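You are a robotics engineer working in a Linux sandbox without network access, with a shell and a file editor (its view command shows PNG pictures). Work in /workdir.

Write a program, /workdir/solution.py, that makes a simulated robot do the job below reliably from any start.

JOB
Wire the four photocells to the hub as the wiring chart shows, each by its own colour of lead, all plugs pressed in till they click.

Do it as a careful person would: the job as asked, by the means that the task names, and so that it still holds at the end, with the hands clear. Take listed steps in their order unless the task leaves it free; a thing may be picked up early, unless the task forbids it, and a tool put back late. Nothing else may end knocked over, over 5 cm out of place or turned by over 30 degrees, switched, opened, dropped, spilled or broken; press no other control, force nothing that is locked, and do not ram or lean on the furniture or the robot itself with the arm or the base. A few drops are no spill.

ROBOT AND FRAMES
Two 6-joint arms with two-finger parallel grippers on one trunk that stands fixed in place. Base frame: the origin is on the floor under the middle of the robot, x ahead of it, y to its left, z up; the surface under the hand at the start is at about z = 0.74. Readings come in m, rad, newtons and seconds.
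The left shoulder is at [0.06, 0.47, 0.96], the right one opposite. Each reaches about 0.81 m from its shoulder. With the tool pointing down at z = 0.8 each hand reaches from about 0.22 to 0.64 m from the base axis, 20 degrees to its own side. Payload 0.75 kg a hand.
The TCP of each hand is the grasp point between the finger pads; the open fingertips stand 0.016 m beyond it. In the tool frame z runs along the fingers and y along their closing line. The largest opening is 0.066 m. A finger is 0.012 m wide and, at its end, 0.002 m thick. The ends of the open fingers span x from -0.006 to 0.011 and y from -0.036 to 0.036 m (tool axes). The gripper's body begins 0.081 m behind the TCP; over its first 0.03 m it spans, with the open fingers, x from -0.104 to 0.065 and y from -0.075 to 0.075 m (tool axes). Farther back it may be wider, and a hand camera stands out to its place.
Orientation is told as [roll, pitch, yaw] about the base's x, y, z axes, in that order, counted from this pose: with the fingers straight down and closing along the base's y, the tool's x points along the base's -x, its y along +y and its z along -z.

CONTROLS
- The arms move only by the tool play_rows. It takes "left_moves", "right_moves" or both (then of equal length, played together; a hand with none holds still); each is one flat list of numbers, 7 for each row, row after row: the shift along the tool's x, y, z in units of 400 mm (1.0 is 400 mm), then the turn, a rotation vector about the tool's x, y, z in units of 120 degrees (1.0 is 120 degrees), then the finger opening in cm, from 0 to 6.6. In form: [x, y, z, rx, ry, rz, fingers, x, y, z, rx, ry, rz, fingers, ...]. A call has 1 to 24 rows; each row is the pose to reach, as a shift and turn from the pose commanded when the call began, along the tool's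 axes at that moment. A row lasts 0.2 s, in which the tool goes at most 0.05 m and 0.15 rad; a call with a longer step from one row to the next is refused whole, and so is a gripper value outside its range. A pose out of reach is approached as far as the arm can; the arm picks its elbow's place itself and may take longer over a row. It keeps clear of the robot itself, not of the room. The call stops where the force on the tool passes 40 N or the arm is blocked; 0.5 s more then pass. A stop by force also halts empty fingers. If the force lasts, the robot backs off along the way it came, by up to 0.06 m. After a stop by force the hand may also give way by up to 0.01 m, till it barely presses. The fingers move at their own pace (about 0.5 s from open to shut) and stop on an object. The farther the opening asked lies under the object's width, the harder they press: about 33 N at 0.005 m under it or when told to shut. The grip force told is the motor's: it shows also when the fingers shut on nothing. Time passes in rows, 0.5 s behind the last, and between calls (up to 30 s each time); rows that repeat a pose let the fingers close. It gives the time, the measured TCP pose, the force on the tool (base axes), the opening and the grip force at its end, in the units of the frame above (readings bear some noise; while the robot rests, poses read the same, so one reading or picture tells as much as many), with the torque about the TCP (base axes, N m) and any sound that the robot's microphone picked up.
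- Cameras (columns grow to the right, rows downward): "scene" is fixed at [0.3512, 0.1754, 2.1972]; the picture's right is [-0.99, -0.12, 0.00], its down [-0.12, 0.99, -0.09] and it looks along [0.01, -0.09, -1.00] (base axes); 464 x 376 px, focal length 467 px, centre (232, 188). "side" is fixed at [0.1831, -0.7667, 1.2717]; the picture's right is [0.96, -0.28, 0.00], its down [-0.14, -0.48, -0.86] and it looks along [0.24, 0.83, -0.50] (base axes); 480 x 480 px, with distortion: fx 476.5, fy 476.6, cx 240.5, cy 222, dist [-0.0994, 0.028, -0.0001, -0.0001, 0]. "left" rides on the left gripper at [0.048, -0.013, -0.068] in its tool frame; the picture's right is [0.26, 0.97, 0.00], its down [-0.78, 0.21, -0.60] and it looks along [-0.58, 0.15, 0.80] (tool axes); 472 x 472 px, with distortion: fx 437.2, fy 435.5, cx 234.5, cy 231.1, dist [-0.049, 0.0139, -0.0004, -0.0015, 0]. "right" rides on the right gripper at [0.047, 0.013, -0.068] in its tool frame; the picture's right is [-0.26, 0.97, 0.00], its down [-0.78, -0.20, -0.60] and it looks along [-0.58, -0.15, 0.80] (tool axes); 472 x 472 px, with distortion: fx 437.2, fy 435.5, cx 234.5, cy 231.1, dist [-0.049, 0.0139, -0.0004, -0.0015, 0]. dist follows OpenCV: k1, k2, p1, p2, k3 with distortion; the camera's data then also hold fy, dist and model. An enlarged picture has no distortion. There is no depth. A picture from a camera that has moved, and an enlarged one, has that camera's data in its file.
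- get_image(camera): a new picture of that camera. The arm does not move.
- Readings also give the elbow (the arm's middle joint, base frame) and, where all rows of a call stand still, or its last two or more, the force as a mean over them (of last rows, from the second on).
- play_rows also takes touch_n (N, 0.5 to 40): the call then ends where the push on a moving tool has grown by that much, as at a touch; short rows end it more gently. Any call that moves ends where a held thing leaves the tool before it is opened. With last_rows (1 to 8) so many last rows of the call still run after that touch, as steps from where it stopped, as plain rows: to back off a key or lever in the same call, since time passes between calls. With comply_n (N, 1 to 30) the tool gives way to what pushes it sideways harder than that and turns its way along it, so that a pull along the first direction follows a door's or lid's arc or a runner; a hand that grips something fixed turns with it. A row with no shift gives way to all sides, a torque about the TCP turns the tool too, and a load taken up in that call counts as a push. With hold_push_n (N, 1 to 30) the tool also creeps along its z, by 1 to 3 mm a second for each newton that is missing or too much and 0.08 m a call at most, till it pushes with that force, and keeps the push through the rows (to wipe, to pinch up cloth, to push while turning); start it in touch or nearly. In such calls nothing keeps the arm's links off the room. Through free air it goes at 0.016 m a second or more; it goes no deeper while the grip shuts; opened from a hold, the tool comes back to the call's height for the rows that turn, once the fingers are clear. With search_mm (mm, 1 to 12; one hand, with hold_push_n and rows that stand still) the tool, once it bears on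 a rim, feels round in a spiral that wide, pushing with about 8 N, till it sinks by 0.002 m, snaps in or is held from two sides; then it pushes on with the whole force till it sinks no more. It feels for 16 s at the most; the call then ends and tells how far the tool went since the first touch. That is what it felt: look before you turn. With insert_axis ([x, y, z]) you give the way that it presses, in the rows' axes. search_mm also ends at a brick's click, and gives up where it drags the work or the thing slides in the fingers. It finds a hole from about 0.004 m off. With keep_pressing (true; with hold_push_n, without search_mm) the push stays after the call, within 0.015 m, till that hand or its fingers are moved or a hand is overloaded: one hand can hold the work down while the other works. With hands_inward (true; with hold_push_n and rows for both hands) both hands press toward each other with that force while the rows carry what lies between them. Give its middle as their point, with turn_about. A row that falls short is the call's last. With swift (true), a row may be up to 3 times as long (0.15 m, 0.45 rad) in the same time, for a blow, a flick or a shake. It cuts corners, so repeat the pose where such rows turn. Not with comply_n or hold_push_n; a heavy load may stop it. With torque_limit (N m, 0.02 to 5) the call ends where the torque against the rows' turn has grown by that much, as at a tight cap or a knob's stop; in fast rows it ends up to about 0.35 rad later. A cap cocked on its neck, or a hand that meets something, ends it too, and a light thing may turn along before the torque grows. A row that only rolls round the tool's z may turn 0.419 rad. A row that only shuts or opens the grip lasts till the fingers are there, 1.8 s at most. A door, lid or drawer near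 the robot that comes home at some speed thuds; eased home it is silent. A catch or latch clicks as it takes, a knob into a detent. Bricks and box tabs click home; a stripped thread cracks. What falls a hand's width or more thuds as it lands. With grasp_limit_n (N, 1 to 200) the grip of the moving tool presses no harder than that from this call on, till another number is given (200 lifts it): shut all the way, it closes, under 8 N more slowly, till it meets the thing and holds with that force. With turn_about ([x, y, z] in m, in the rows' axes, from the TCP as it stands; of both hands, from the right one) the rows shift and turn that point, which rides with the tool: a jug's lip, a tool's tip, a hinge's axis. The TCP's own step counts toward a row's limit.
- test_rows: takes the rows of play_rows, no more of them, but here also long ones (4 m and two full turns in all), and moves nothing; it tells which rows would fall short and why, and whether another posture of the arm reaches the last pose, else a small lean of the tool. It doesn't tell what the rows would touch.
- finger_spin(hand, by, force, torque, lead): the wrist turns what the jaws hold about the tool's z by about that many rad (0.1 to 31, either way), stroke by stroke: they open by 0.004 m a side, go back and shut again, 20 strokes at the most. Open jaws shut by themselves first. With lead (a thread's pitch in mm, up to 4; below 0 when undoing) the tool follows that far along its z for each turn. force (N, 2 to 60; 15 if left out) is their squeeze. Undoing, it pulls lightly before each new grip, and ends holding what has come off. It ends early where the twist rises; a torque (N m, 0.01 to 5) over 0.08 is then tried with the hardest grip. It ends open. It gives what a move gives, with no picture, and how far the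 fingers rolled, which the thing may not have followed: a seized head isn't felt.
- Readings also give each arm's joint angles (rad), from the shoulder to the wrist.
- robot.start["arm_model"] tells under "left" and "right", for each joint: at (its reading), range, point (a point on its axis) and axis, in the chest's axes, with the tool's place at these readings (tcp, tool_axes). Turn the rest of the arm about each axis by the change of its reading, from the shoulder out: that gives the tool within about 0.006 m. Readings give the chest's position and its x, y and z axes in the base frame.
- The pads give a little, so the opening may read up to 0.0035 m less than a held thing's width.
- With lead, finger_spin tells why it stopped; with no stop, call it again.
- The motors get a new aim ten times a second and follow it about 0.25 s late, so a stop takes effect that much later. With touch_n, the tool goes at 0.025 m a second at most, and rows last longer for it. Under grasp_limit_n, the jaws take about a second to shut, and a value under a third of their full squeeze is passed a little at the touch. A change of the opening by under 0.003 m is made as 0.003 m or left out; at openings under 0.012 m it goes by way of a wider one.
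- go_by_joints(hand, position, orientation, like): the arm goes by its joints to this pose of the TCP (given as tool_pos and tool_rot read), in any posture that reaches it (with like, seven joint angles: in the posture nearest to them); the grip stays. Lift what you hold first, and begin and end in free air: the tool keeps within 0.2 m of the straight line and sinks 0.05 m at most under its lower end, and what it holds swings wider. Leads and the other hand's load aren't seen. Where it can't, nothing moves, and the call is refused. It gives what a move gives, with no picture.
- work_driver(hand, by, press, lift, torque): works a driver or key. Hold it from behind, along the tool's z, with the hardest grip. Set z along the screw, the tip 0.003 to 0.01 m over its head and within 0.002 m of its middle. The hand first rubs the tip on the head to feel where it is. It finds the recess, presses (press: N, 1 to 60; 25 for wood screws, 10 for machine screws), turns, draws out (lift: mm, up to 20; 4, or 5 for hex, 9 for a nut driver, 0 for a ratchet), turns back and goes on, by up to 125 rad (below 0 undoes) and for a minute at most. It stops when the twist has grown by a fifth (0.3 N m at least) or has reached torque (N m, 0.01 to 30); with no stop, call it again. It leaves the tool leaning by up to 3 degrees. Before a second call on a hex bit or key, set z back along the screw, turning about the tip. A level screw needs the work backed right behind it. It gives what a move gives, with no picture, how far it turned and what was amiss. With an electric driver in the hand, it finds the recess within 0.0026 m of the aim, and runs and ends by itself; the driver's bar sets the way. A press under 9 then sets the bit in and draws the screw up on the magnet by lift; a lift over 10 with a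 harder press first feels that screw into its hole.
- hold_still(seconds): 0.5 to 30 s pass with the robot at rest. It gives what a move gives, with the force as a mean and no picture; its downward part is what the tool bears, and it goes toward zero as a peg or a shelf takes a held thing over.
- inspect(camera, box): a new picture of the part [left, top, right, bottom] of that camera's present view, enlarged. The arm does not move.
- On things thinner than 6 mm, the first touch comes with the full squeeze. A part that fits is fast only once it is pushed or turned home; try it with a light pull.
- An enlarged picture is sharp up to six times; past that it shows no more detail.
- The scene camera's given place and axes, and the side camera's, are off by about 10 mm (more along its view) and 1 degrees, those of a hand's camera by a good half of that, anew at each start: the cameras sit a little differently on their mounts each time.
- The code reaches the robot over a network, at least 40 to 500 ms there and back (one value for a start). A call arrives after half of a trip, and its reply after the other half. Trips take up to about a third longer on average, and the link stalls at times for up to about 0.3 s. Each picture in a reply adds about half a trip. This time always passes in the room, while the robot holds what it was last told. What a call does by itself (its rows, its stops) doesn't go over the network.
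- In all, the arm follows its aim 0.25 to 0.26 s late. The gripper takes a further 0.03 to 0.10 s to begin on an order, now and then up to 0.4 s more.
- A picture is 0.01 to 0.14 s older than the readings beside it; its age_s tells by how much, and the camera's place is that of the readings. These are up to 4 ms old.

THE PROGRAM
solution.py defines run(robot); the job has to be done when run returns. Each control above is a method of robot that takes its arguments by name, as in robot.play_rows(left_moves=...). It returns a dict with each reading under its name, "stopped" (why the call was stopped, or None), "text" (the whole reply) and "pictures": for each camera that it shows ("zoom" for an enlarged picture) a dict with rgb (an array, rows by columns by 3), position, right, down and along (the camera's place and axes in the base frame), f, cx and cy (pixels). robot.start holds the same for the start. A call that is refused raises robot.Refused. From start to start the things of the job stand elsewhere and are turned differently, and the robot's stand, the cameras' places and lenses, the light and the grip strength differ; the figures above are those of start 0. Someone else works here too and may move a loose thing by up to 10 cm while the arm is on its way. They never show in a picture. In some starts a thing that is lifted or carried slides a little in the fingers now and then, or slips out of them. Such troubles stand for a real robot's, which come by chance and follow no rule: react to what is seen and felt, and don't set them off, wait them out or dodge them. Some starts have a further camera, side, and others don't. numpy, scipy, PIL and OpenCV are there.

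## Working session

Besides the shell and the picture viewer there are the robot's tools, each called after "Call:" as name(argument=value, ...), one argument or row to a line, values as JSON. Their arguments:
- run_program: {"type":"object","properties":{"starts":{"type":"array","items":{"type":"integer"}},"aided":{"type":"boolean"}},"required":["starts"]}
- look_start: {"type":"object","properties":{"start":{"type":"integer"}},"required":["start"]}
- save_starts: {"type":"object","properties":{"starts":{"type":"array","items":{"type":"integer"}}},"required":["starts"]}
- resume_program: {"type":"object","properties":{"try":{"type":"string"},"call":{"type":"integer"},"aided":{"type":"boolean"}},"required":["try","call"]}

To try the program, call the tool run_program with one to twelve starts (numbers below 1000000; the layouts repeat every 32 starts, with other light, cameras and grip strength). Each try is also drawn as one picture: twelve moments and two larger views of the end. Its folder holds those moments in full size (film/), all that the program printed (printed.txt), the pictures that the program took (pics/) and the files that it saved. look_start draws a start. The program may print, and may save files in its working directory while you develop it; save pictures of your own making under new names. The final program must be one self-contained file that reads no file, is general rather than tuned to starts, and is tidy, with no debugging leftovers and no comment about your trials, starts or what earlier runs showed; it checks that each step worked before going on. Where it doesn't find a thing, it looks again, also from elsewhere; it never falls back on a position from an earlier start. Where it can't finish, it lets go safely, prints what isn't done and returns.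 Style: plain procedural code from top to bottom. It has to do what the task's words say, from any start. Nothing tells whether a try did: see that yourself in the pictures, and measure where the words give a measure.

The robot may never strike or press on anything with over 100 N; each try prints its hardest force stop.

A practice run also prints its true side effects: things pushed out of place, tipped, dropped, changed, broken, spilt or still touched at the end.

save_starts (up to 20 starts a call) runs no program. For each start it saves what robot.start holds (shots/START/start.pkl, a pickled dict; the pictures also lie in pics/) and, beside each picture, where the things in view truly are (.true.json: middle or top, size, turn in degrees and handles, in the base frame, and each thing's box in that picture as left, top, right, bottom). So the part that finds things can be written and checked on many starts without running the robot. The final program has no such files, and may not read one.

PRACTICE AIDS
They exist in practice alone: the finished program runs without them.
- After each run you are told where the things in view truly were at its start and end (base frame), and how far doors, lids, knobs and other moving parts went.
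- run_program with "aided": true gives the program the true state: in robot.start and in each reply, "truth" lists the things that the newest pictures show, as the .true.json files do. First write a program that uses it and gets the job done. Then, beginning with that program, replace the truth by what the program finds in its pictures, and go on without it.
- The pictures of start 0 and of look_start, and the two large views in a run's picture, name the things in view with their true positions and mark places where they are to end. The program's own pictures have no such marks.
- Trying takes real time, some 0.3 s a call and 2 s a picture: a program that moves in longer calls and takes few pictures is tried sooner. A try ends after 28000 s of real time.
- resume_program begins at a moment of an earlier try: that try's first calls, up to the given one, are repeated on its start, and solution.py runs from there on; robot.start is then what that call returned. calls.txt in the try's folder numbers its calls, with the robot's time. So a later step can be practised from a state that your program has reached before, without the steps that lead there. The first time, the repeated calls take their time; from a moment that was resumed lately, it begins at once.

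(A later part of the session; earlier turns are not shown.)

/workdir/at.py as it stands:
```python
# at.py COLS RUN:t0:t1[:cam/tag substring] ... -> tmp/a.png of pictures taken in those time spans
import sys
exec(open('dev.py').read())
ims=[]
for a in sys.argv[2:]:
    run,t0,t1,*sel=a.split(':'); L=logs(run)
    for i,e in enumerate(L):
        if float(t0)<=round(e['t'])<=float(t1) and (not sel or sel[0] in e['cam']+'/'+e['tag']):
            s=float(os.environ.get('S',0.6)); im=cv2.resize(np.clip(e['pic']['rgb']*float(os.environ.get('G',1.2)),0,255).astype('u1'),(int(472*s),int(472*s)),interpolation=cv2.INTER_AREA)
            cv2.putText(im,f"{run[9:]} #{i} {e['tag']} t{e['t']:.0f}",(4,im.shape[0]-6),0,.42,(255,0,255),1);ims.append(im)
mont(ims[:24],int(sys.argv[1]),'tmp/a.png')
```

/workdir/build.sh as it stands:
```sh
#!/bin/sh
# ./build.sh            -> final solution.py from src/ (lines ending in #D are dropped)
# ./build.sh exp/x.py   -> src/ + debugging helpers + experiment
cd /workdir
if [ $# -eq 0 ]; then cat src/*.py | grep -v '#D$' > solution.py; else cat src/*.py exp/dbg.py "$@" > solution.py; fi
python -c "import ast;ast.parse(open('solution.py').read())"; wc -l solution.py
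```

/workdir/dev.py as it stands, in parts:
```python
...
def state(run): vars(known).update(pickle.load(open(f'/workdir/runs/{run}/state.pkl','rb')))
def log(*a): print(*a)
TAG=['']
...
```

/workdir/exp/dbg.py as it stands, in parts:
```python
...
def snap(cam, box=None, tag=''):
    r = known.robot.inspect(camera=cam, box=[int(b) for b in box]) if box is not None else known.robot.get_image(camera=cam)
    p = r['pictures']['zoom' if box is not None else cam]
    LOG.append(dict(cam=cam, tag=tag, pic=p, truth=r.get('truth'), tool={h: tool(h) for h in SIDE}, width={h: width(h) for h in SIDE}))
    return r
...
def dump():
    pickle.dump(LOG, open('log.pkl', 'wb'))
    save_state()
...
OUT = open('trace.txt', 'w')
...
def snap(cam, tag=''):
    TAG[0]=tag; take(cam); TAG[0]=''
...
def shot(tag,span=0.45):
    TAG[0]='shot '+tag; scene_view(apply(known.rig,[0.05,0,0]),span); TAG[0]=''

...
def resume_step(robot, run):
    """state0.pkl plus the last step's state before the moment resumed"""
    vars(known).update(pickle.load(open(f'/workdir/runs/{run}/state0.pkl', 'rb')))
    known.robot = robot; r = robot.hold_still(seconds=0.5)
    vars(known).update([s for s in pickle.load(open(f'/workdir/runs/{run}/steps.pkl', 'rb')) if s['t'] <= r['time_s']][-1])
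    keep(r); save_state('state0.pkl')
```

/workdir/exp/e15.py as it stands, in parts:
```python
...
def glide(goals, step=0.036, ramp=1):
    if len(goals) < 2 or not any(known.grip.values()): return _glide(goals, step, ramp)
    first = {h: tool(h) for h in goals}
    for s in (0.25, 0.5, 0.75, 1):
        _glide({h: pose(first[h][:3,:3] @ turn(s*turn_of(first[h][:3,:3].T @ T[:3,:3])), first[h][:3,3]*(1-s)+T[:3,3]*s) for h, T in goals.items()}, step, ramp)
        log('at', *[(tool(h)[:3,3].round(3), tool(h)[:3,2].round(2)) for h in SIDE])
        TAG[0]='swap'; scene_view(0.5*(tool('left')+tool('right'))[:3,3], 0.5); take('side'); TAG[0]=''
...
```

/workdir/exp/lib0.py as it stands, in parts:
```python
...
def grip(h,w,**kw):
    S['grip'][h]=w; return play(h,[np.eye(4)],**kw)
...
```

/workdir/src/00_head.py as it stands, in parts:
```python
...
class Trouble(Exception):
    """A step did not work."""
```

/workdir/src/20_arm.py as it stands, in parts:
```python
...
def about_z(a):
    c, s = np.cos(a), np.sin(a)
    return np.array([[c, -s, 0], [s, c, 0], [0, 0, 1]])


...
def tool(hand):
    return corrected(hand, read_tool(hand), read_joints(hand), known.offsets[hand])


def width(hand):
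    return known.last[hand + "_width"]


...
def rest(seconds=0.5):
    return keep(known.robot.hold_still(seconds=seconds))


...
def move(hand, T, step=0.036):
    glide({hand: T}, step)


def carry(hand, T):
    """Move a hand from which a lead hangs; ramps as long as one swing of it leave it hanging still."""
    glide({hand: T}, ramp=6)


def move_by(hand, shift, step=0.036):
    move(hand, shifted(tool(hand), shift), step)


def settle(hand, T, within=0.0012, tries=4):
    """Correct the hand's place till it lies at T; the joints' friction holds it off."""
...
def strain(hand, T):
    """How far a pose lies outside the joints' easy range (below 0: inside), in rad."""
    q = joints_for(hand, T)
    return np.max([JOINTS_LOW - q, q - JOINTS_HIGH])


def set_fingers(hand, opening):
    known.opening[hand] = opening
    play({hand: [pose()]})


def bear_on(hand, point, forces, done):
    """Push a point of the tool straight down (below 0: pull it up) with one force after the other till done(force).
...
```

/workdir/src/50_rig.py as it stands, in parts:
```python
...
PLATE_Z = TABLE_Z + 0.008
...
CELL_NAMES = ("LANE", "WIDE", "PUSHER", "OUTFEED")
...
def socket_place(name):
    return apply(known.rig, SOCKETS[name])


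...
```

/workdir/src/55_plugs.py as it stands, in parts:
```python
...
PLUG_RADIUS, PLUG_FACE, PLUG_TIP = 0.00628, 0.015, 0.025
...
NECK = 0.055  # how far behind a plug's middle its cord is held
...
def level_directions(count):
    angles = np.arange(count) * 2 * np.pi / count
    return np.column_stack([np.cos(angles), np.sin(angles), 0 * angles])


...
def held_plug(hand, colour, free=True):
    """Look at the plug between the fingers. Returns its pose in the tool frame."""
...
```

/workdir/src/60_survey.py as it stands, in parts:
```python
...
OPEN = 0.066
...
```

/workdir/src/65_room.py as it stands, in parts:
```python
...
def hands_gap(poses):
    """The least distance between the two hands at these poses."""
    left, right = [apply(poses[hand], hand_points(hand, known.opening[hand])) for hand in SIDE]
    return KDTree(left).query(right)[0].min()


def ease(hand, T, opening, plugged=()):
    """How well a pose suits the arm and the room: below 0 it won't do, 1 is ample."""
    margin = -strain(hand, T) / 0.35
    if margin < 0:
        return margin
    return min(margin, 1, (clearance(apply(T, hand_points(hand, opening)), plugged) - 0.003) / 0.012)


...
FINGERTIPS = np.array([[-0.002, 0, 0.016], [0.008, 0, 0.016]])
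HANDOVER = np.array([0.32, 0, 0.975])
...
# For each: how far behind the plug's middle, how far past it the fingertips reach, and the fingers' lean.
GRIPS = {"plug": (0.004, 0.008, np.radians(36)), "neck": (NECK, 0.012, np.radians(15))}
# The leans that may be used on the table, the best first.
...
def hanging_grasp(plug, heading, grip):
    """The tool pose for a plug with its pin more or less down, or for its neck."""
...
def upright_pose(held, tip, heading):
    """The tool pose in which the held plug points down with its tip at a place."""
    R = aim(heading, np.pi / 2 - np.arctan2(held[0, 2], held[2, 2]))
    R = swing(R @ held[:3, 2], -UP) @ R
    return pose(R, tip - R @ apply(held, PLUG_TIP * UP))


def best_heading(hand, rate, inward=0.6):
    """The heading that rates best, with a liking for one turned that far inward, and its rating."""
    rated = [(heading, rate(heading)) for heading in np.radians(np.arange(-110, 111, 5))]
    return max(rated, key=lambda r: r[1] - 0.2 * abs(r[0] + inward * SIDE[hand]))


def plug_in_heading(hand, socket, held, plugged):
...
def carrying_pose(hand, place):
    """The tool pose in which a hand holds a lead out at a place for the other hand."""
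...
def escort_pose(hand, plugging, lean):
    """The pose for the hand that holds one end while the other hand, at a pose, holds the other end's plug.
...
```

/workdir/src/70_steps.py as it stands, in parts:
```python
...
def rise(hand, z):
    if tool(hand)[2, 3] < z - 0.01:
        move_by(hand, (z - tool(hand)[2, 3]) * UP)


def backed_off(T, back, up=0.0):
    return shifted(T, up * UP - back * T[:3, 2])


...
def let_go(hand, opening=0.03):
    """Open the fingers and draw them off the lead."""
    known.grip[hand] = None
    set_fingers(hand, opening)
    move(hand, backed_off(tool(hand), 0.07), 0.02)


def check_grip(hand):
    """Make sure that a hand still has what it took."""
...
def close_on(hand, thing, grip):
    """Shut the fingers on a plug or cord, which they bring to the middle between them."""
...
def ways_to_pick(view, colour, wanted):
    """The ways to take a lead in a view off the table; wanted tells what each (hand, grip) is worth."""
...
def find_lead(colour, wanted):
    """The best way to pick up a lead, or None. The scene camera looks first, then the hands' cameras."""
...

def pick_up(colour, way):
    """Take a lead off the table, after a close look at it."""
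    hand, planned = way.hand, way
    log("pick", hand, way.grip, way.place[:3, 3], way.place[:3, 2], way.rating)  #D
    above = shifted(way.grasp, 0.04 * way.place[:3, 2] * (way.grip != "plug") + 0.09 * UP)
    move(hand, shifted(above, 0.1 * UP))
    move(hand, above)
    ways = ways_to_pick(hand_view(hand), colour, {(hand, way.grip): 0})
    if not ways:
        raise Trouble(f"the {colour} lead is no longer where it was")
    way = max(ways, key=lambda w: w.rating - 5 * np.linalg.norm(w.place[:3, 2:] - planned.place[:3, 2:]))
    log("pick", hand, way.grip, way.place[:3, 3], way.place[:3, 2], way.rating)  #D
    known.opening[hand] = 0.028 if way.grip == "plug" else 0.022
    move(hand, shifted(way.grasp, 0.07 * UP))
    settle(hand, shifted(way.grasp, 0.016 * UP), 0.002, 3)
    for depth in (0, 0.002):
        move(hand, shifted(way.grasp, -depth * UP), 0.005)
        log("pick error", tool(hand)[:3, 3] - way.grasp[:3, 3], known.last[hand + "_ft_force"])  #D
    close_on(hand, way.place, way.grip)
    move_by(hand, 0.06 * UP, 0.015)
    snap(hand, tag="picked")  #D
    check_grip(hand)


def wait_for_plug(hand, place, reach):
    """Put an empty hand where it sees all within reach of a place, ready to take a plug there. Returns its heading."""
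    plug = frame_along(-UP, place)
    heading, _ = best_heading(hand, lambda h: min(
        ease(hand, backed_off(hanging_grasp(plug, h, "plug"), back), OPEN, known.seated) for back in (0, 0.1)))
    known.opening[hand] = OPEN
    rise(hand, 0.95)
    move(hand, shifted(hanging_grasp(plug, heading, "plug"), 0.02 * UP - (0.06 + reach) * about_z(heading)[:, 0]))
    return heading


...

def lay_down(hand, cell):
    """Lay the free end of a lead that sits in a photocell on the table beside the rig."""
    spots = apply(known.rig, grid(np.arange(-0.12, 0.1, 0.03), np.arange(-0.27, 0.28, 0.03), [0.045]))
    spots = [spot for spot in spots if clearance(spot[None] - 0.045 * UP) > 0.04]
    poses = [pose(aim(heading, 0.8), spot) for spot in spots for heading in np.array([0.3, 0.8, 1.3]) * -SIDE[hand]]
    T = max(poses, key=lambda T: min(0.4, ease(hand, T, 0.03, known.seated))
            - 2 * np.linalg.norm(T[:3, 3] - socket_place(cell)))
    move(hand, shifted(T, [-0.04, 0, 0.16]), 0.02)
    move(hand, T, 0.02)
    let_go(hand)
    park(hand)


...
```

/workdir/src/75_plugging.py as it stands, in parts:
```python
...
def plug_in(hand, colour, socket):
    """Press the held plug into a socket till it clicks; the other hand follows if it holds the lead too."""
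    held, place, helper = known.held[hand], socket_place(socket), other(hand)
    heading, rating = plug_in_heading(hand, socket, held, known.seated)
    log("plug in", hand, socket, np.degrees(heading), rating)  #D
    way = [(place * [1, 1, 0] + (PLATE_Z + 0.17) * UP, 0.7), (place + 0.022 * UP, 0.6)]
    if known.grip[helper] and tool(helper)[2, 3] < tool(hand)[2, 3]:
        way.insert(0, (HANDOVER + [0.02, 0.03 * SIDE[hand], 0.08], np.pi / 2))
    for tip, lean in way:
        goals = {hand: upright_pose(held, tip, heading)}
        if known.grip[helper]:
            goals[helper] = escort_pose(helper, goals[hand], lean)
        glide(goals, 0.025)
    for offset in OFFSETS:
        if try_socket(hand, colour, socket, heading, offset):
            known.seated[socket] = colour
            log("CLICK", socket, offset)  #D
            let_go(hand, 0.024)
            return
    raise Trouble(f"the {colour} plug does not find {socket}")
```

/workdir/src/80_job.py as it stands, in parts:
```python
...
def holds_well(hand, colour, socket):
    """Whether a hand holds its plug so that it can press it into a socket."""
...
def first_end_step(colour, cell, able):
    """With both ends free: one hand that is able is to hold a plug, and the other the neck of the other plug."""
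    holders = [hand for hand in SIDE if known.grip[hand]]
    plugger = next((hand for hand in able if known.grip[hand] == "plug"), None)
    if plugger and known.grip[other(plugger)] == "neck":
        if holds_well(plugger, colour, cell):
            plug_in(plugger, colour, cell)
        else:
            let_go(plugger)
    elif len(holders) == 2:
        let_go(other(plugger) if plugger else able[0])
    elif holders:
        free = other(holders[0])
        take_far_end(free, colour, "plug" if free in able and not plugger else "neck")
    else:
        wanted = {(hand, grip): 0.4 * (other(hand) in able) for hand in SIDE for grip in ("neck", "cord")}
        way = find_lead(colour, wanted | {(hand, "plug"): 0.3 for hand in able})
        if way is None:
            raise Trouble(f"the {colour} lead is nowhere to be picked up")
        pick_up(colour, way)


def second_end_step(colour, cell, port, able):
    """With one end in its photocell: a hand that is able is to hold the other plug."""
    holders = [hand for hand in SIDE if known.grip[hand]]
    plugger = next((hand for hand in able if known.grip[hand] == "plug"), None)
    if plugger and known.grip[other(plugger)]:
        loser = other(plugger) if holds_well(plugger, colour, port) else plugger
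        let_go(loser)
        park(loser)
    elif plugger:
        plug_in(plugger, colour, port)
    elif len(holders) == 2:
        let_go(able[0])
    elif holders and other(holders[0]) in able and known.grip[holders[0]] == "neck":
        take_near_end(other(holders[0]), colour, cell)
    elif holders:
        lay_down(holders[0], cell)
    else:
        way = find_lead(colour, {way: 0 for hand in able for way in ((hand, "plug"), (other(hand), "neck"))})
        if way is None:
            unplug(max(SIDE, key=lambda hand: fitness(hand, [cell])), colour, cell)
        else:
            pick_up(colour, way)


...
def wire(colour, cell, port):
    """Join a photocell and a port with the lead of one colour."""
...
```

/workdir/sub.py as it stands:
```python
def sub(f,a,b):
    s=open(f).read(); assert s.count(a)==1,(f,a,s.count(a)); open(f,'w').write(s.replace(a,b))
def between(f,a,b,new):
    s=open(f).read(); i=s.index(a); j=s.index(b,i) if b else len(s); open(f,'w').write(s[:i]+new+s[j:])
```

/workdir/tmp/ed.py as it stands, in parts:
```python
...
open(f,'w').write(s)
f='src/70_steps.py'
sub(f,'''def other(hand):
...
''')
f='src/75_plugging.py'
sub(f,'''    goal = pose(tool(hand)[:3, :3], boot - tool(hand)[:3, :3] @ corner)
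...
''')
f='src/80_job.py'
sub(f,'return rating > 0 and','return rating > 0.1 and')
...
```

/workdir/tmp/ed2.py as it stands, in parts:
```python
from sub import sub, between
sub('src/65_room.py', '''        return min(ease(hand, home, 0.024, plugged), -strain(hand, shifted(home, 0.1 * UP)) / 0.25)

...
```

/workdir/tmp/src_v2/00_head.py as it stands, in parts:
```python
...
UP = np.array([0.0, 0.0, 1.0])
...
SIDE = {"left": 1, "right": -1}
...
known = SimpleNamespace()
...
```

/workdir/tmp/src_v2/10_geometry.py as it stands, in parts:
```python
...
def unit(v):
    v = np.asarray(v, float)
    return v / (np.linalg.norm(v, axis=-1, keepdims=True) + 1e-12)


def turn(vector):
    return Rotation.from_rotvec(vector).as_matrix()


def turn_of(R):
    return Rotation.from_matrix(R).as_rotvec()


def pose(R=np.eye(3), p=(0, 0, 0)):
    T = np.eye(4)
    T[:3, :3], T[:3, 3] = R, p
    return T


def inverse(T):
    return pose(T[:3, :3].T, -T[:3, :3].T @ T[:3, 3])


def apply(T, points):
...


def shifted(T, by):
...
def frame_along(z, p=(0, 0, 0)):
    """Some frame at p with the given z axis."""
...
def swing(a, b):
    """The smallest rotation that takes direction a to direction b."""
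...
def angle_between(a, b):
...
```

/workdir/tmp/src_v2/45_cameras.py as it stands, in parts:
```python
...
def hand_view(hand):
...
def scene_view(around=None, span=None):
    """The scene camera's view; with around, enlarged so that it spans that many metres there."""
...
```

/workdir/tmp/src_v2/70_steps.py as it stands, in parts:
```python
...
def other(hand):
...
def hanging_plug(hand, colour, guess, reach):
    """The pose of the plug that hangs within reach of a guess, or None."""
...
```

```bash
cd /workdir && cat > tmp/ed3.py <<'E'
from sub import sub, between
import re
sub('src/65_room.py', 'GRIPS = {"plug": (0.004, 0.008, np.radians(36))', 'GRIPS = {"plug": (0.004, 0.008, np.radians(38.5))')
s=open('src/70_steps.py').read()
a=s.index('def wait_for_plug'); b=s.index('def lay_down')
s=s[:a]+'''def room_to_take(hand, plug, heading, holding):
    """How well a hand can take a plug that hangs under the other hand at a pose (as ease tells)."""
    grasp = hanging_grasp(plug, heading, "plug")
    return min(hands_gap({hand: grasp, other(hand): holding}) / 0.025,
               *[ease(hand, backed_off(grasp, back), OPEN, known.seated) for back in (0, 0.1)])


def wait_for_plug(hand, plug, reach, holding):
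    """Put an empty hand where it sees all within reach of an expected plug. Returns its heading."""
    known.opening[hand] = OPEN
    heading, _ = best_heading(hand, lambda h: room_to_take(hand, plug, h, holding))
    rise(hand, 0.95)
    move(hand, shifted(hanging_grasp(plug, heading, "plug"), 0.02 * UP - (0.06 + reach) * about_z(heading)[:, 0]))
    return heading


def still_plug(hand, colour, guess, reach, within):
    """Watch the plug that hangs within reach of a guess till it is still. Returns its pose, or None."""
    seen = []
    for look in range(14):
        rest(0.6)
        check_grip(other(hand))
        plug = hanging_plug(hand_view(hand), colour, guess, reach)
        if plug is not None:
            seen.append(plug)
        if len(seen) > 1 and np.linalg.norm(seen[-1][:3, 3] - seen[-2][:3, 3]) < within:
            return seen[-1]
        if look > 2 * len(seen) + 1:
            break
    return None


def take_hanging(hand, colour, plug, heading, grip):
    """Close in on a hanging plug, looking again on the way, and take it or its neck."""
    forward = about_z(heading)[:, 0]
    known.opening[hand] = 0.046
    for back in (0.05, 0.025, 0.025):
        settle(hand, shifted(hanging_grasp(plug, heading, "plug"), -back * forward), 0.003, 2)
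        before, plug = plug, still_plug(hand, colour, plug, 0.035, 0.0025)
        if plug is None:
            raise Trouble(f"the hanging {colour} plug is out of sight")
        if back < 0.03 and np.linalg.norm(plug[:3, 3] - before[:3, 3]) < 0.005:
            break
    log("drop", known.grip[other(hand)], tool(other(hand))[:3, 3] - plug[:3, 3])  #D
    grasp = hanging_grasp(plug, heading, grip)
    if grip == "neck":
        move(hand, shifted(grasp, -0.03 * forward))
    settle(hand, grasp, 0.0015, 3)
    snap(hand, tag="to close")  #D
    log("gap", hands_gap({name: tool(name) for name in SIDE}))  #D
    close_on(hand, plug, grip)


def take_far_end(hand, colour, grip):
    """The other hand lifts the lead till its far plug hangs free, and this hand takes that end."""
    holder, expected = other(hand), frame_along(-UP, HANDOVER)
    drops = [0.31, 0.22, 0.38] if known.grip[holder] == "cord" else [0.375, 0.29, 0.2]
    rise(holder, 0.95)
    carry(holder, carrying_pose(holder, np.array([0.33, tool(holder)[1, 3], HANDOVER[2] + drops[0]])))
    heading = wait_for_plug(hand, expected, 0.075, tool(holder))
    for drop in drops:
        carry(holder, carrying_pose(holder, HANDOVER + [-0.02, 0.03 * SIDE[holder], drop]))
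        plug = still_plug(hand, colour, expected, 0.085, 0.006)
        if plug is not None:
            if known.grip[holder] == "neck" and tool(holder)[2, 3] - plug[2, 3] < 0.335:
                known.grip[holder] = "cord"
            take_hanging(hand, colour, plug, heading, grip)
            return
    raise Trouble(f"no {colour} plug hangs in view")


def turn_to_offer(hand, plug, heading):
    """How the other hand is to turn so that the plug under it is upright and this hand has room to take it."""
    now, upright = tool(other(hand)), turn_of(swing(plug[:3, 2], -UP))

    def rate(R):
        holding = pose(R @ now[:3, :3], now[:3, 3])
        turned = holding @ inverse(now) @ plug
        room = min(0.6, ease(other(hand), holding, 0, known.seated), room_to_take(hand, turned, heading, holding))
        return room - 0.7 * max(0.15, angle_between(turned[:3, 2], -UP)) - 0.1 * np.linalg.norm(turn_of(R))

    return max((about_z(yaw) @ turn(share * upright) for yaw in np.arange(-3, 4) * 0.2 for share in (0, 0.5, 1)),
               key=rate)


def take_near_end(hand, colour, socket):
    """Take the plug that hangs under the other hand, of a lead whose far end already sits in a socket."""
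    holder, away = other(hand), (HANDOVER - socket_place(socket)) * [1, 1, 0]
    place = socket_place(socket) + unit(away) * min(0.18, np.linalg.norm(away))
    place[2] = HANDOVER[2]
    expected, holding = frame_along(-UP, place), carrying_pose(holder, place + NECK * UP)
    heading = wait_for_plug(hand, expected, 0.05, holding)
    rise(holder, 1.0)
    move(holder, carrying_pose(holder, (socket_place(socket) + place) * [0.5, 0.5, 0] + 1.1 * UP))
    carry(holder, holding)
    for turns_left in (2, 1, 0):
        plug = still_plug(hand, colour, expected, 0.065, 0.004)
        if plug is None:
            known.grip[holder] = "cord"
            raise Trouble(f"no {colour} plug hangs in view")
        R = turn_to_offer(hand, plug, heading)
        log("offer", np.degrees(heading), np.degrees(turn_of(R)).round(), room_to_take(hand, plug, heading, tool(holder)))  #D
        if not turns_left or np.allclose(R, np.eye(3)):
            break
        carry(holder, pose(R @ tool(holder)[:3, :3], tool(holder)[:3, 3]))
    take_hanging(hand, colour, plug, heading, "plug")


def put_below(hand):
    """Of two hands that hold a lead, bring this one below the other.

    They face each other all the way, so that the cord can't catch behind a gripper.
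    """
    apart = tool(hand)[:3, 3] - tool(other(hand))[:3, 3]
    if apart[2] > 0:
        half = min(0.14, 0.45 * np.linalg.norm(apart))
        middle = HANDOVER + (0.375 - half) * UP
        for angle in np.radians([45, 90, 135, 160]):
            out = half * np.array([0, SIDE[hand] * np.sin(angle), np.cos(angle)])
            glide({hand: carrying_pose(hand, middle + out), other(hand): carrying_pose(other(hand), middle - out)})
            TAG[0] = "swap"; scene_view(middle, 0.5); TAG[0] = ""  #D


'''+s[b:]
open('src/70_steps.py','w').write(s)
sub('src/75_plugging.py','''    way = [(place * [1, 1, 0] + (PLATE_Z + 0.17) * UP, 0.7), (place + 0.022 * UP, 0.6)]
    if known.grip[helper] and tool(helper)[2, 3] < tool(hand)[2, 3]:
        way.insert(0, (HANDOVER + [0.02, 0.03 * SIDE[hand], 0.08], np.pi / 2))
    for tip, lean in way:
''','''    for tip, lean in ((place * [1, 1, 0] + (PLATE_Z + 0.17) * UP, 0.7), (place + 0.022 * UP, 0.6)):
''')
E
PYTHONPATH=. python tmp/ed3.py; cat > tmp/q.py <<'E'
exec(open('dev.py').read())
state('025_start4'); known.chart=None; known.seated={}
for x,y in ((0.3,-0.02),(0.35,0.13),(0.4,0.03),(0.45,-0.07),(0.45,0.08)):
  known.rig=pose(p=[x,y,PLATE_Z])
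  for hand in SIDE:
    row=[]
    for cell in CELL_NAMES:
        holder, away = other(hand), (HANDOVER - socket_place(cell)) * [1, 1, 0]
        place = socket_place(cell) + unit(away) * min(0.18, np.linalg.norm(away)); place[2] = HANDOVER[2]
        expected, holding = frame_along(-UP, place), carrying_pose(holder, place + NECK * UP)
        known.opening={hand:OPEN,holder:0}
        h,r=best_heading(hand, lambda h: room_to_take(hand, expected, h, holding))
        row.append(f"{np.degrees(h):4.0f}/{np.degrees(np.arctan2(*holding[1::-1,2])):4.0f} r{r:.2f} gap{1e3*hands_gap({hand:hanging_grasp(expected,h,'plug'),holder:holding}):3.0f}")
    print(x,y,f'{hand:5}',' | '.join(row))
for half in (0.14,0.09):
  middle = HANDOVER + (0.375 - half) * UP
  for angle in np.radians([45, 90, 135, 160]):
    out = half * np.array([0, np.sin(angle), np.cos(angle)]); P={'left':carrying_pose('left',middle+out),'right':carrying_pose('right',middle-out)}; known.opening={h:0 for h in SIDE}
    print(half,[(round(np.degrees(np.arctan2(*T[1::-1,2]))),round(float(-strain(h,T)),2)) for h,T in P.items()],round(hands_gap(P),3))
E
python tmp/q.py
```

```text
0.3 -0.02 left   -95/  85 r1.00 gap 31 |  -95/  85 r1.00 gap 31 |  -95/  85 r1.00 gap 31 |  -95/  85 r1.00 gap 31
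0.3 -0.02 right   95/ -85 r1.00 gap 31 |   95/ -85 r1.00 gap 31 |   95/ -85 r1.00 gap 31 |   95/ -85 r1.00 gap 31
0.35 0.13 left   -85/  90 r1.00 gap 31 |  -90/  90 r1.00 gap 31 |  -95/  85 r1.00 gap 31 |  -95/  85 r1.00 gap 31
0.35 0.13 right   90/ -75 r1.00 gap 29 |   90/ -85 r1.00 gap 31 |   95/ -85 r1.00 gap 31 |   95/ -85 r1.00 gap 31
0.4 0.03 left   -85/  85 r1.00 gap 30 |  -90/  85 r1.00 gap 31 |  -90/  85 r1.00 gap 31 |  -90/  85 r1.00 gap 31
0.4 0.03 right   90/ -80 r1.00 gap 30 |   90/ -85 r1.00 gap 31 |   90/ -85 r1.00 gap 31 |   90/ -85 r1.00 gap 31
0.45 -0.07 left   -85/  85 r1.00 gap 30 |  -85/  80 r1.00 gap 29 |  -85/  80 r1.00 gap 29 |  -80/  75 r1.00 gap 27
0.45 -0.07 right   85/ -80 r1.00 gap 29 |   85/ -85 r1.00 gap 30 |   85/ -85 r1.00 gap 30 |   80/ -85 r1.00 gap 29
0.45 0.08 left   -80/  85 r1.00 gap 29 |  -85/  85 r1.00 gap 30 |  -85/  85 r1.00 gap 30 |  -85/  80 r1.00 gap 29
0.45 0.08 right   80/ -75 r1.00 gap 27 |   85/ -80 r1.00 gap 29 |   85/ -80 r1.00 gap 29 |   85/ -85 r1.00 gap 30
0.14 [(-75, 0.52), (80, 0.39)] 0.253
0.14 [(-75, 0.45), (75, 0.45)] 0.248
0.14 [(-80, 0.39), (75, 0.52)] 0.253
0.14 [(-85, 0.4), (80, 0.62)] 0.194
0.09 [(-75, 0.51), (80, 0.36)] 0.153
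0.09 [(-75, 0.4), (75, 0.4)] 0.148
0.09 [(-80, 0.36), (75, 0.51)] 0.153
0.09 [(-85, 0.39), (80, 0.6)] 0.118
```

```bash
cd /workdir && cp src/75_plugging.py tmp/75_old.py && cat > src/75_plugging.py <<'E'


# ---------------------------------------------------------------- plugging in

IN_HOLE = 0.0033  # a pin that stands on a socket's rim gets less deep than this
OFFSETS = 0.001 * np.array([(0, 0), (0, 0), (2.2, 0), (-2.2, 0), (0, 2.2), (0, -2.2), (4, 1), (-4, -1)])


def pin_depth(hand, socket):
    return socket_place(socket)[2] - apply(tool(hand) @ known.held[hand], PLUG_TIP * UP)[2]


def pin_in_hole(hand, socket):
    miss = apply(tool(hand) @ known.held[hand], PLUG_TIP * UP) - socket_place(socket)
    log("no click", 1e3 * miss)  #D
    return pin_depth(hand, socket) > IN_HOLE and np.hypot(*miss[:2]) < 0.005


def press(hand, point, forces, hopeless):
    """Press down ever harder till there is a click or it is hopeless(force). Tells whether it clicked."""
    clicks = known.sounds["snap"]

    def done(force):
        log("  press", force, (1e3 * (apply(tool(hand), point) - first)).round(1), known.last[hand + "_ft_force"], known.last.get("heard"))  #D
        return known.sounds["snap"] > clicks or hopeless(force)

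    first = apply(tool(hand), point)  #D
    bear_on(hand, point, forces, done)
    return known.sounds["snap"] > clicks


def press_by_boot(hand, socket):
    """Press a plug that is part way in by its boot, where the fingers can't slide down it. Tells if it clicked."""
    corner, before = FINGERTIPS[1], tool(hand)
    plug, R = before @ known.held[hand], before[:3, :3]
    boot = socket_place(socket) + (PLUG_TIP + PLUG_FACE + 0.002 - pin_depth(hand, socket)) * UP
    goal = pose(R, boot + 0.005 * unit(R[:, 2] * [1, 1, 0]) - R @ corner)
    known.grip[hand] = None
    set_fingers(hand, 0.02)
    move(hand, shifted(goal, 0.003 * UP), 0.01)
    settle(hand, goal, 0.001)
    set_fingers(hand, 0)
    log("boot", 1e3 * width(hand))  #D
    snap(hand, tag="boot")  #D
    if width(hand) > 0.003 and press(hand, corner, np.arange(8, 33, 4),
                                     lambda _: apply(tool(hand), corner)[2] < boot[2] - 0.012):
        return True
    set_fingers(hand, 0.024)
    settle(hand, before)
    close_on(hand, plug, "plug")
    return False


def clear_socket(hand, colour, socket, heading):
    """Draw the pin out of a socket, and with it brush off any cord that lies there."""
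    bear_on(hand, known.held[hand][:3, 3], -np.arange(4, 29, 4), lambda _: pin_depth(hand, socket) < 0)
    place = socket_place(socket)
    move(hand, upright_pose(known.held[hand], place + 0.022 * UP, heading), 0.01)
    check_grip(hand)
    held = held_plug(hand, colour)
    for out in 0.018 * level_directions(6):
        stroke = [upright_pose(held, place + step, heading)
                  for step in (0.0015 * UP, out + 0.0015 * UP, out - 0.006 * UP, out + 0.01 * UP, 0.01 * UP)]
        if ease(hand, stroke[2], 0.012, known.seated) > 0:
            settle(hand, stroke[0])
            look(hand, place, socket)  #D
            for T in stroke[1:]:
                move(hand, T, 0.008)


def try_socket(hand, colour, socket, heading, offset):
    """Lower the held plug onto a socket, offset (ahead, left) from its middle, and press. Tells if it clicked."""
    place = socket_place(socket) + about_z(heading)[:, :2] @ offset
    move(hand, upright_pose(known.held[hand], place + 0.022 * UP, heading), 0.015)
    check_grip(hand)
    held = held_plug(hand, colour)
    tip = apply(held, PLUG_TIP * UP)
    move(hand, upright_pose(held, place + 0.011 * UP, heading))
    settle(hand, upright_pose(held, place + 0.005 * UP, heading), 0.001, 4)
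    log("tip error", 1e3 * (apply(tool(hand), tip) - place))  #D
    look(hand, place, socket)  #D
    clicks = known.sounds["snap"]
    for height in (0.001, -0.003):
        move(hand, upright_pose(held, place + height * UP, heading), 0.002)
        log("tip error", 1e3 * (apply(tool(hand), tip) - place), known.last[hand + "_ft_force"])  #D
    if known.sounds["snap"] > clicks or press(hand, tip, (4, 8, 11, 14, 17, 20, 20), lambda force: (
            force > 7 and not IN_HOLE < pin_depth(hand, socket) < 0.013)):
        return True
    check_grip(hand)
    held_plug(hand, colour, free=False)
    return False


def plug_in(hand, colour, socket):
    """Press the held plug into a socket till it clicks; the other hand follows if it holds the lead too."""
    held, place, helper = known.held[hand], socket_place(socket), other(hand)
    heading, rating = plug_in_heading(hand, socket, held, known.seated)
    log("plug in", hand, socket, np.degrees(heading), rating)  #D
    for tip, lean in ((place * [1, 1, 0] + (PLATE_Z + 0.17) * UP, 0.7), (place + 0.022 * UP, 0.6)):
        goals = {hand: upright_pose(held, tip, heading)}
        if known.grip[helper]:
            goals[helper] = escort_pose(helper, goals[hand], lean)
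        glide(goals, 0.025)
    misses = jams = 0
    while not try_socket(hand, colour, socket, heading, OFFSETS[misses]):
        if not pin_in_hole(hand, socket):
            misses += 1
            move_by(hand, 0.012 * UP, 0.005)
        elif jams and press_by_boot(hand, socket):
            break
        else:
            jams += 1
            clear_socket(hand, colour, socket, heading)
        if misses == len(OFFSETS) or jams == 4:
            raise Trouble(f"the {colour} plug does not go into {socket}")
    known.seated[socket] = colour
    log("CLICK", socket, OFFSETS[misses], jams)  #D
    let_go(hand, 0.024)
E
cat > tmp/ed4.py <<'E'
from sub import sub, between
sub('src/80_job.py','''    if plugger and known.grip[other(plugger)] == "neck":
        if holds_well(plugger, colour, cell):
            plug_in(plugger, colour, cell)
        else:
            let_go(plugger)
    elif len(holders) == 2:
        let_go(other(plugger) if plugger else able[0])
''','''    if plugger and known.grip[other(plugger)] == "neck":
        put_below(plugger)
        if holds_well(plugger, colour, cell):
            plug_in(plugger, colour, cell)
        else:
            let_go(plugger)
    elif len(holders) == 2:
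        loser = other(plugger) if plugger else max(SIDE, key=lambda hand: (known.grip[hand] != "neck", hand in able))
        put_below(loser)
        let_go(loser)
''')
sub('src/70_steps.py','''    ways = ways_to_pick(hand_view(hand), colour, {(hand, way.grip): 0})
''','''    ways = ways_to_pick(hand_view(hand), colour, {key: worth for key, worth in wanted.items() if key[0] == hand})
''')
sub('src/70_steps.py','def pick_up(colour, way):','def pick_up(colour, way, wanted):')
sub('src/80_job.py','''        way = find_lead(colour, wanted | {(hand, "plug"): 0.3 for hand in able})
''','''        wanted.update({(hand, "plug"): 0.3 for hand in able})
        way = find_lead(colour, wanted)
''')
sub('src/80_job.py','''        way = find_lead(colour, {way: 0 for hand in able for way in ((hand, "plug"), (other(hand), "neck"))})
''','''        wanted = {way: 0 for hand in able for way in ((hand, "plug"), (other(hand), "neck"))}
        way = find_lead(colour, wanted)
''')
s=open('src/80_job.py').read().replace('pick_up(colour, way)','pick_up(colour, way, wanted)'); open('src/80_job.py','w').write(s)
E
PYTHONPATH=. python tmp/ed4.py; cat > exp/e16.py <<'E'
CASES = {348: ('025_start10', lambda: plug_in('right', 'green', 'WIDE')), 492: ('025_start6', lambda: (wire('blue', 'PUSHER', 'port 6')))}
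def run(robot):
    try:
        name, act = CASES[min(CASES, key=lambda t: abs(t - robot.start['time_s']))]
        resume_step(robot, name); act(); shot('end')
    except Exception as e:
        import traceback; traceback.print_exc(file=OUT); print('FAILED',repr(e))
    finally:
        dump()
E
./build.sh exp/e16.py; awk '$2>=346 && $2<=350' runs/025_start10/calls.txt
```

```text
1704 solution.py
212 347.7 s play_rows
213 348.2 s inspect
```

Call:
resume_program(
  try="025_start10",
  call=213,
)

```text
start 10: the program ran to its end; ended at 468 s after 74 calls; force stops 0; side effects: green cell lead is still touched; picture: runs/027_start10/film.png
truly, at the start (base frame, m): yellow lead middle [0.556, -0.361, 0.744]; yellow plug middle [0.436, -0.369, 0.746], turned -69.0 degrees; yellow plug middle [0.435, -0.418, 0.746], turned -74.0 degrees; green lead middle [0.515, 0.228, 0.743]; green plug middle [0.387, 0.22, 0.746], turned -76.0 degrees; green plug middle [0.399, 0.174, 0.746], turned -76.0 degrees; blue lead middle [0.521, 0.34, 0.743]; blue plug middle [0.393, 0.353, 0.746], turned -85.0 degrees; blue plug middle [0.398, 0.305, 0.746], turned -85.0 degrees; red lead middle [0.53, -0.304, 0.744]; red plug middle [0.41, -0.255, 0.746], turned -106.0 degrees; red plug middle [0.406, -0.304, 0.746], turned -101.0 degrees
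truly, at the end (base frame, m): yellow lead middle [0.402, -0.286, 0.746]; yellow plug middle [0.4, -0.395, 0.747], turned 163.0 degrees; yellow plug middle [0.427, -0.418, 0.748], turned -163.0 degrees; green lead middle [0.554, 0.026, 1.013]; green plug middle [0.562, -0.034, 0.837], turned 55.0 degrees; green plug middle [0.626, 0.097, 1.035], turned 55.0 degrees; blue lead middle [0.521, 0.34, 0.743]; blue plug middle [0.393, 0.353, 0.746], turned -85.0 degrees; blue plug middle [0.398, 0.305, 0.746], turned -85.0 degrees; red lead middle [0.558, -0.09, 0.838]; red plug middle [0.45, -0.051, 0.802], turned -91.0 degrees; red plug middle [0.562, -0.181, 0.837], turned -77.0 degrees; wiring chart middle [0.767, -0.141, 0.873], turned -86.0 degrees
```

Call:
resume_program(
  try="025_start6",
  call=355,
)

```text
start 6: the program ran to its end; ended at 613 s after 82 calls; force stops 0; side effects: none; picture: runs/028_start6/film.png
truly, at the start (base frame, m): yellow lead middle [0.372, -0.266, 0.743]; yellow plug middle [0.254, -0.317, 0.746], turned -56.0 degrees; yellow plug middle [0.281, -0.356, 0.746], turned -56.0 degrees; green lead middle [0.425, 0.288, 0.745]; green plug middle [0.294, 0.274, 0.746], turned -75.0 degrees; green plug middle [0.318, 0.224, 0.746], turned -75.0 degrees; blue lead middle [0.41, 0.321, 0.744]; blue plug middle [0.312, 0.406, 0.746], turned -121.0 degrees; blue plug middle [0.294, 0.366, 0.746], turned -123.0 degrees; red lead middle [0.396, -0.109, 0.761]; red plug middle [0.278, -0.14, 0.746], turned -67.0 degrees; red plug middle [0.297, -0.184, 0.746], turned -67.0 degrees
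truly, at the end (base frame, m): yellow lead middle [0.372, -0.266, 0.743]; yellow plug middle [0.254, -0.317, 0.746], turned -56.0 degrees; yellow plug middle [0.281, -0.356, 0.746], turned -56.0 degrees; green lead middle [0.427, 0.046, 0.833]; green plug middle [0.512, 0.067, 0.838], turned 60.0 degrees; green plug middle [0.401, 0.125, 0.802], turned -151.0 degrees; blue lead middle [0.407, -0.026, 0.853]; blue plug middle [0.511, -0.007, 0.838], turned 48.0 degrees; blue plug middle [0.4, -0.065, 0.801], turned -98.0 degrees; red lead middle [0.489, 0.018, 0.837]; red plug middle [0.512, -0.081, 0.837], turned -129.0 degrees; red plug middle [0.4, 0.048, 0.802], turned 159.0 degrees; short belt module middle [0.325, -0.77, 0.747], turned -91.0 degrees; long belt module middle [0.235, -0.785, 0.747], turned -88.0 degrees; long belt module middle [0.415, -0.785, 0.747], turned -91.0 degrees; short belt module middle [0.235, -0.885, 0.747], turned -88.0 degrees
```

```bash
cd /workdir; grep -v "tip error\|grip " runs/027_start10/trace.txt | cut -c1-130; grep -v "tip error\|grip \|hanging\|press" runs/028_start6/trace.txt | cut -c1-130; S=0.55 python at.py 6 027_start10:0:999:look 028_start6:0:999:swap 028_start6:0:999:close
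```

```text
350 plug in right WIDE 5.0 0.676
357 held [ 5.4778 -0.0569 11.517 ] [ 0.8057 -0.0036  0.5923] tip moved [ 0.0495  0.0044 -0.075 ] 0.947
368   press 4 [-0.2 -0.5 -3. ] [3.3, 2.9, 7.1] None
371   press 8 [-0.2 -0.3 -4.1] [4.2, 1.5, 8.6] None
374   press 11 [-0.2 -0.  -5.1] [1.4, -1.5, 11.5] None
377   press 14 [-0.3 -0.1 -5.2] [-1.0, -2.3, 16.3] None
380   press 17 [-0.3 -0.2 -5.5] [2.4, 1.3, 17.8] None
383   press 20 [-0.8 -0.2 -6.2] [4.1, 2.8, 22.1] None
386   press 20 [-0.8 -0.2 -6.2] [5.9, 5.9, 21.4] None
388 held [ 5.2389 -0.0316 11.179 ] [0.7958 0.0059 0.6055] tip moved [-0.4861  0.2628 -0.0081] 0.868
388 no click [-0.272   0.3099 -7.8058]
408 held [ 5.2527 -0.0799 11.2675] [ 0.832  -0.0155  0.5546] tip moved [ 0.9182 -0.5818 -1.185 ] 0.823
446 held [ 5.2205 -0.0637 11.3396] [ 0.8235 -0.0048  0.5673] tip moved [-0.2457  0.283   0.392 ] 0.886
456   press 4 [ 0.1 -0.  -3.2] [1.8, 1.3, 5.3] None
459   press 8 [ 0.  -0.3 -4.4] [2.5, 2.6, 9.5] None
462 HEARD snap STOP None
462   press 11 [-0.4 -0.2 -8. ] [8.6, 9.1, 9.7] snap
464 CLICK WIDE [0. 0.] 1
494 STEP blue ['left', 'right'] {'left': 'neck', 'right': 'plug'} ['PUSHER', 'port 6']
503 held [ 5.068   0.52   13.3512] [ 0.7957 -0.0065  0.6056] tip moved [0.02   0.0618 0.0428] 0.921
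503 hold 0.006 0.741
503 plug in right PUSHER 15.0 0.741
511 held [ 4.9787  0.4232 13.8031] [ 0.8033 -0.0053  0.5955] tip moved [ 0.1004 -0.067   0.1997] 0.913
525 HEARD snap STOP None
527 CLICK PUSHER [0. 0.] 0
529 STEP blue ['left', 'right'] {'left': 'neck', 'right': None} ['port 6']
542 offer 90.0 [1. 2. 0.] 0.433
549 offer 90.0 [0. 0. 0.] 0.959
558 drop neck [-0.003   0.0076  0.0575]
562 gap 0.025
564 STEP blue ['left', 'right'] {'left': 'neck', 'right': 'plug'} ['port 6']
564 held [ 3.2223  0.4124 11.031 ] [0.7723 0.0024 0.6352] tip moved [-2.1256  0.4724  0.7454] 0.885
564 hold 0.007 0.555
572 STEP blue ['left', 'right'] {'left': None, 'right': 'plug'} ['port 6']
572 plug in right port 6 80.0 0.555
576 held [ 3.2356  0.4336 10.8987] [ 0.7705 -0.0046  0.6374] tip moved [-0.0325 -0.1544 -0.077 ] 0.898
601 HEARD snap STOP None
603 CLICK port 6 [0. 0.] 0
```

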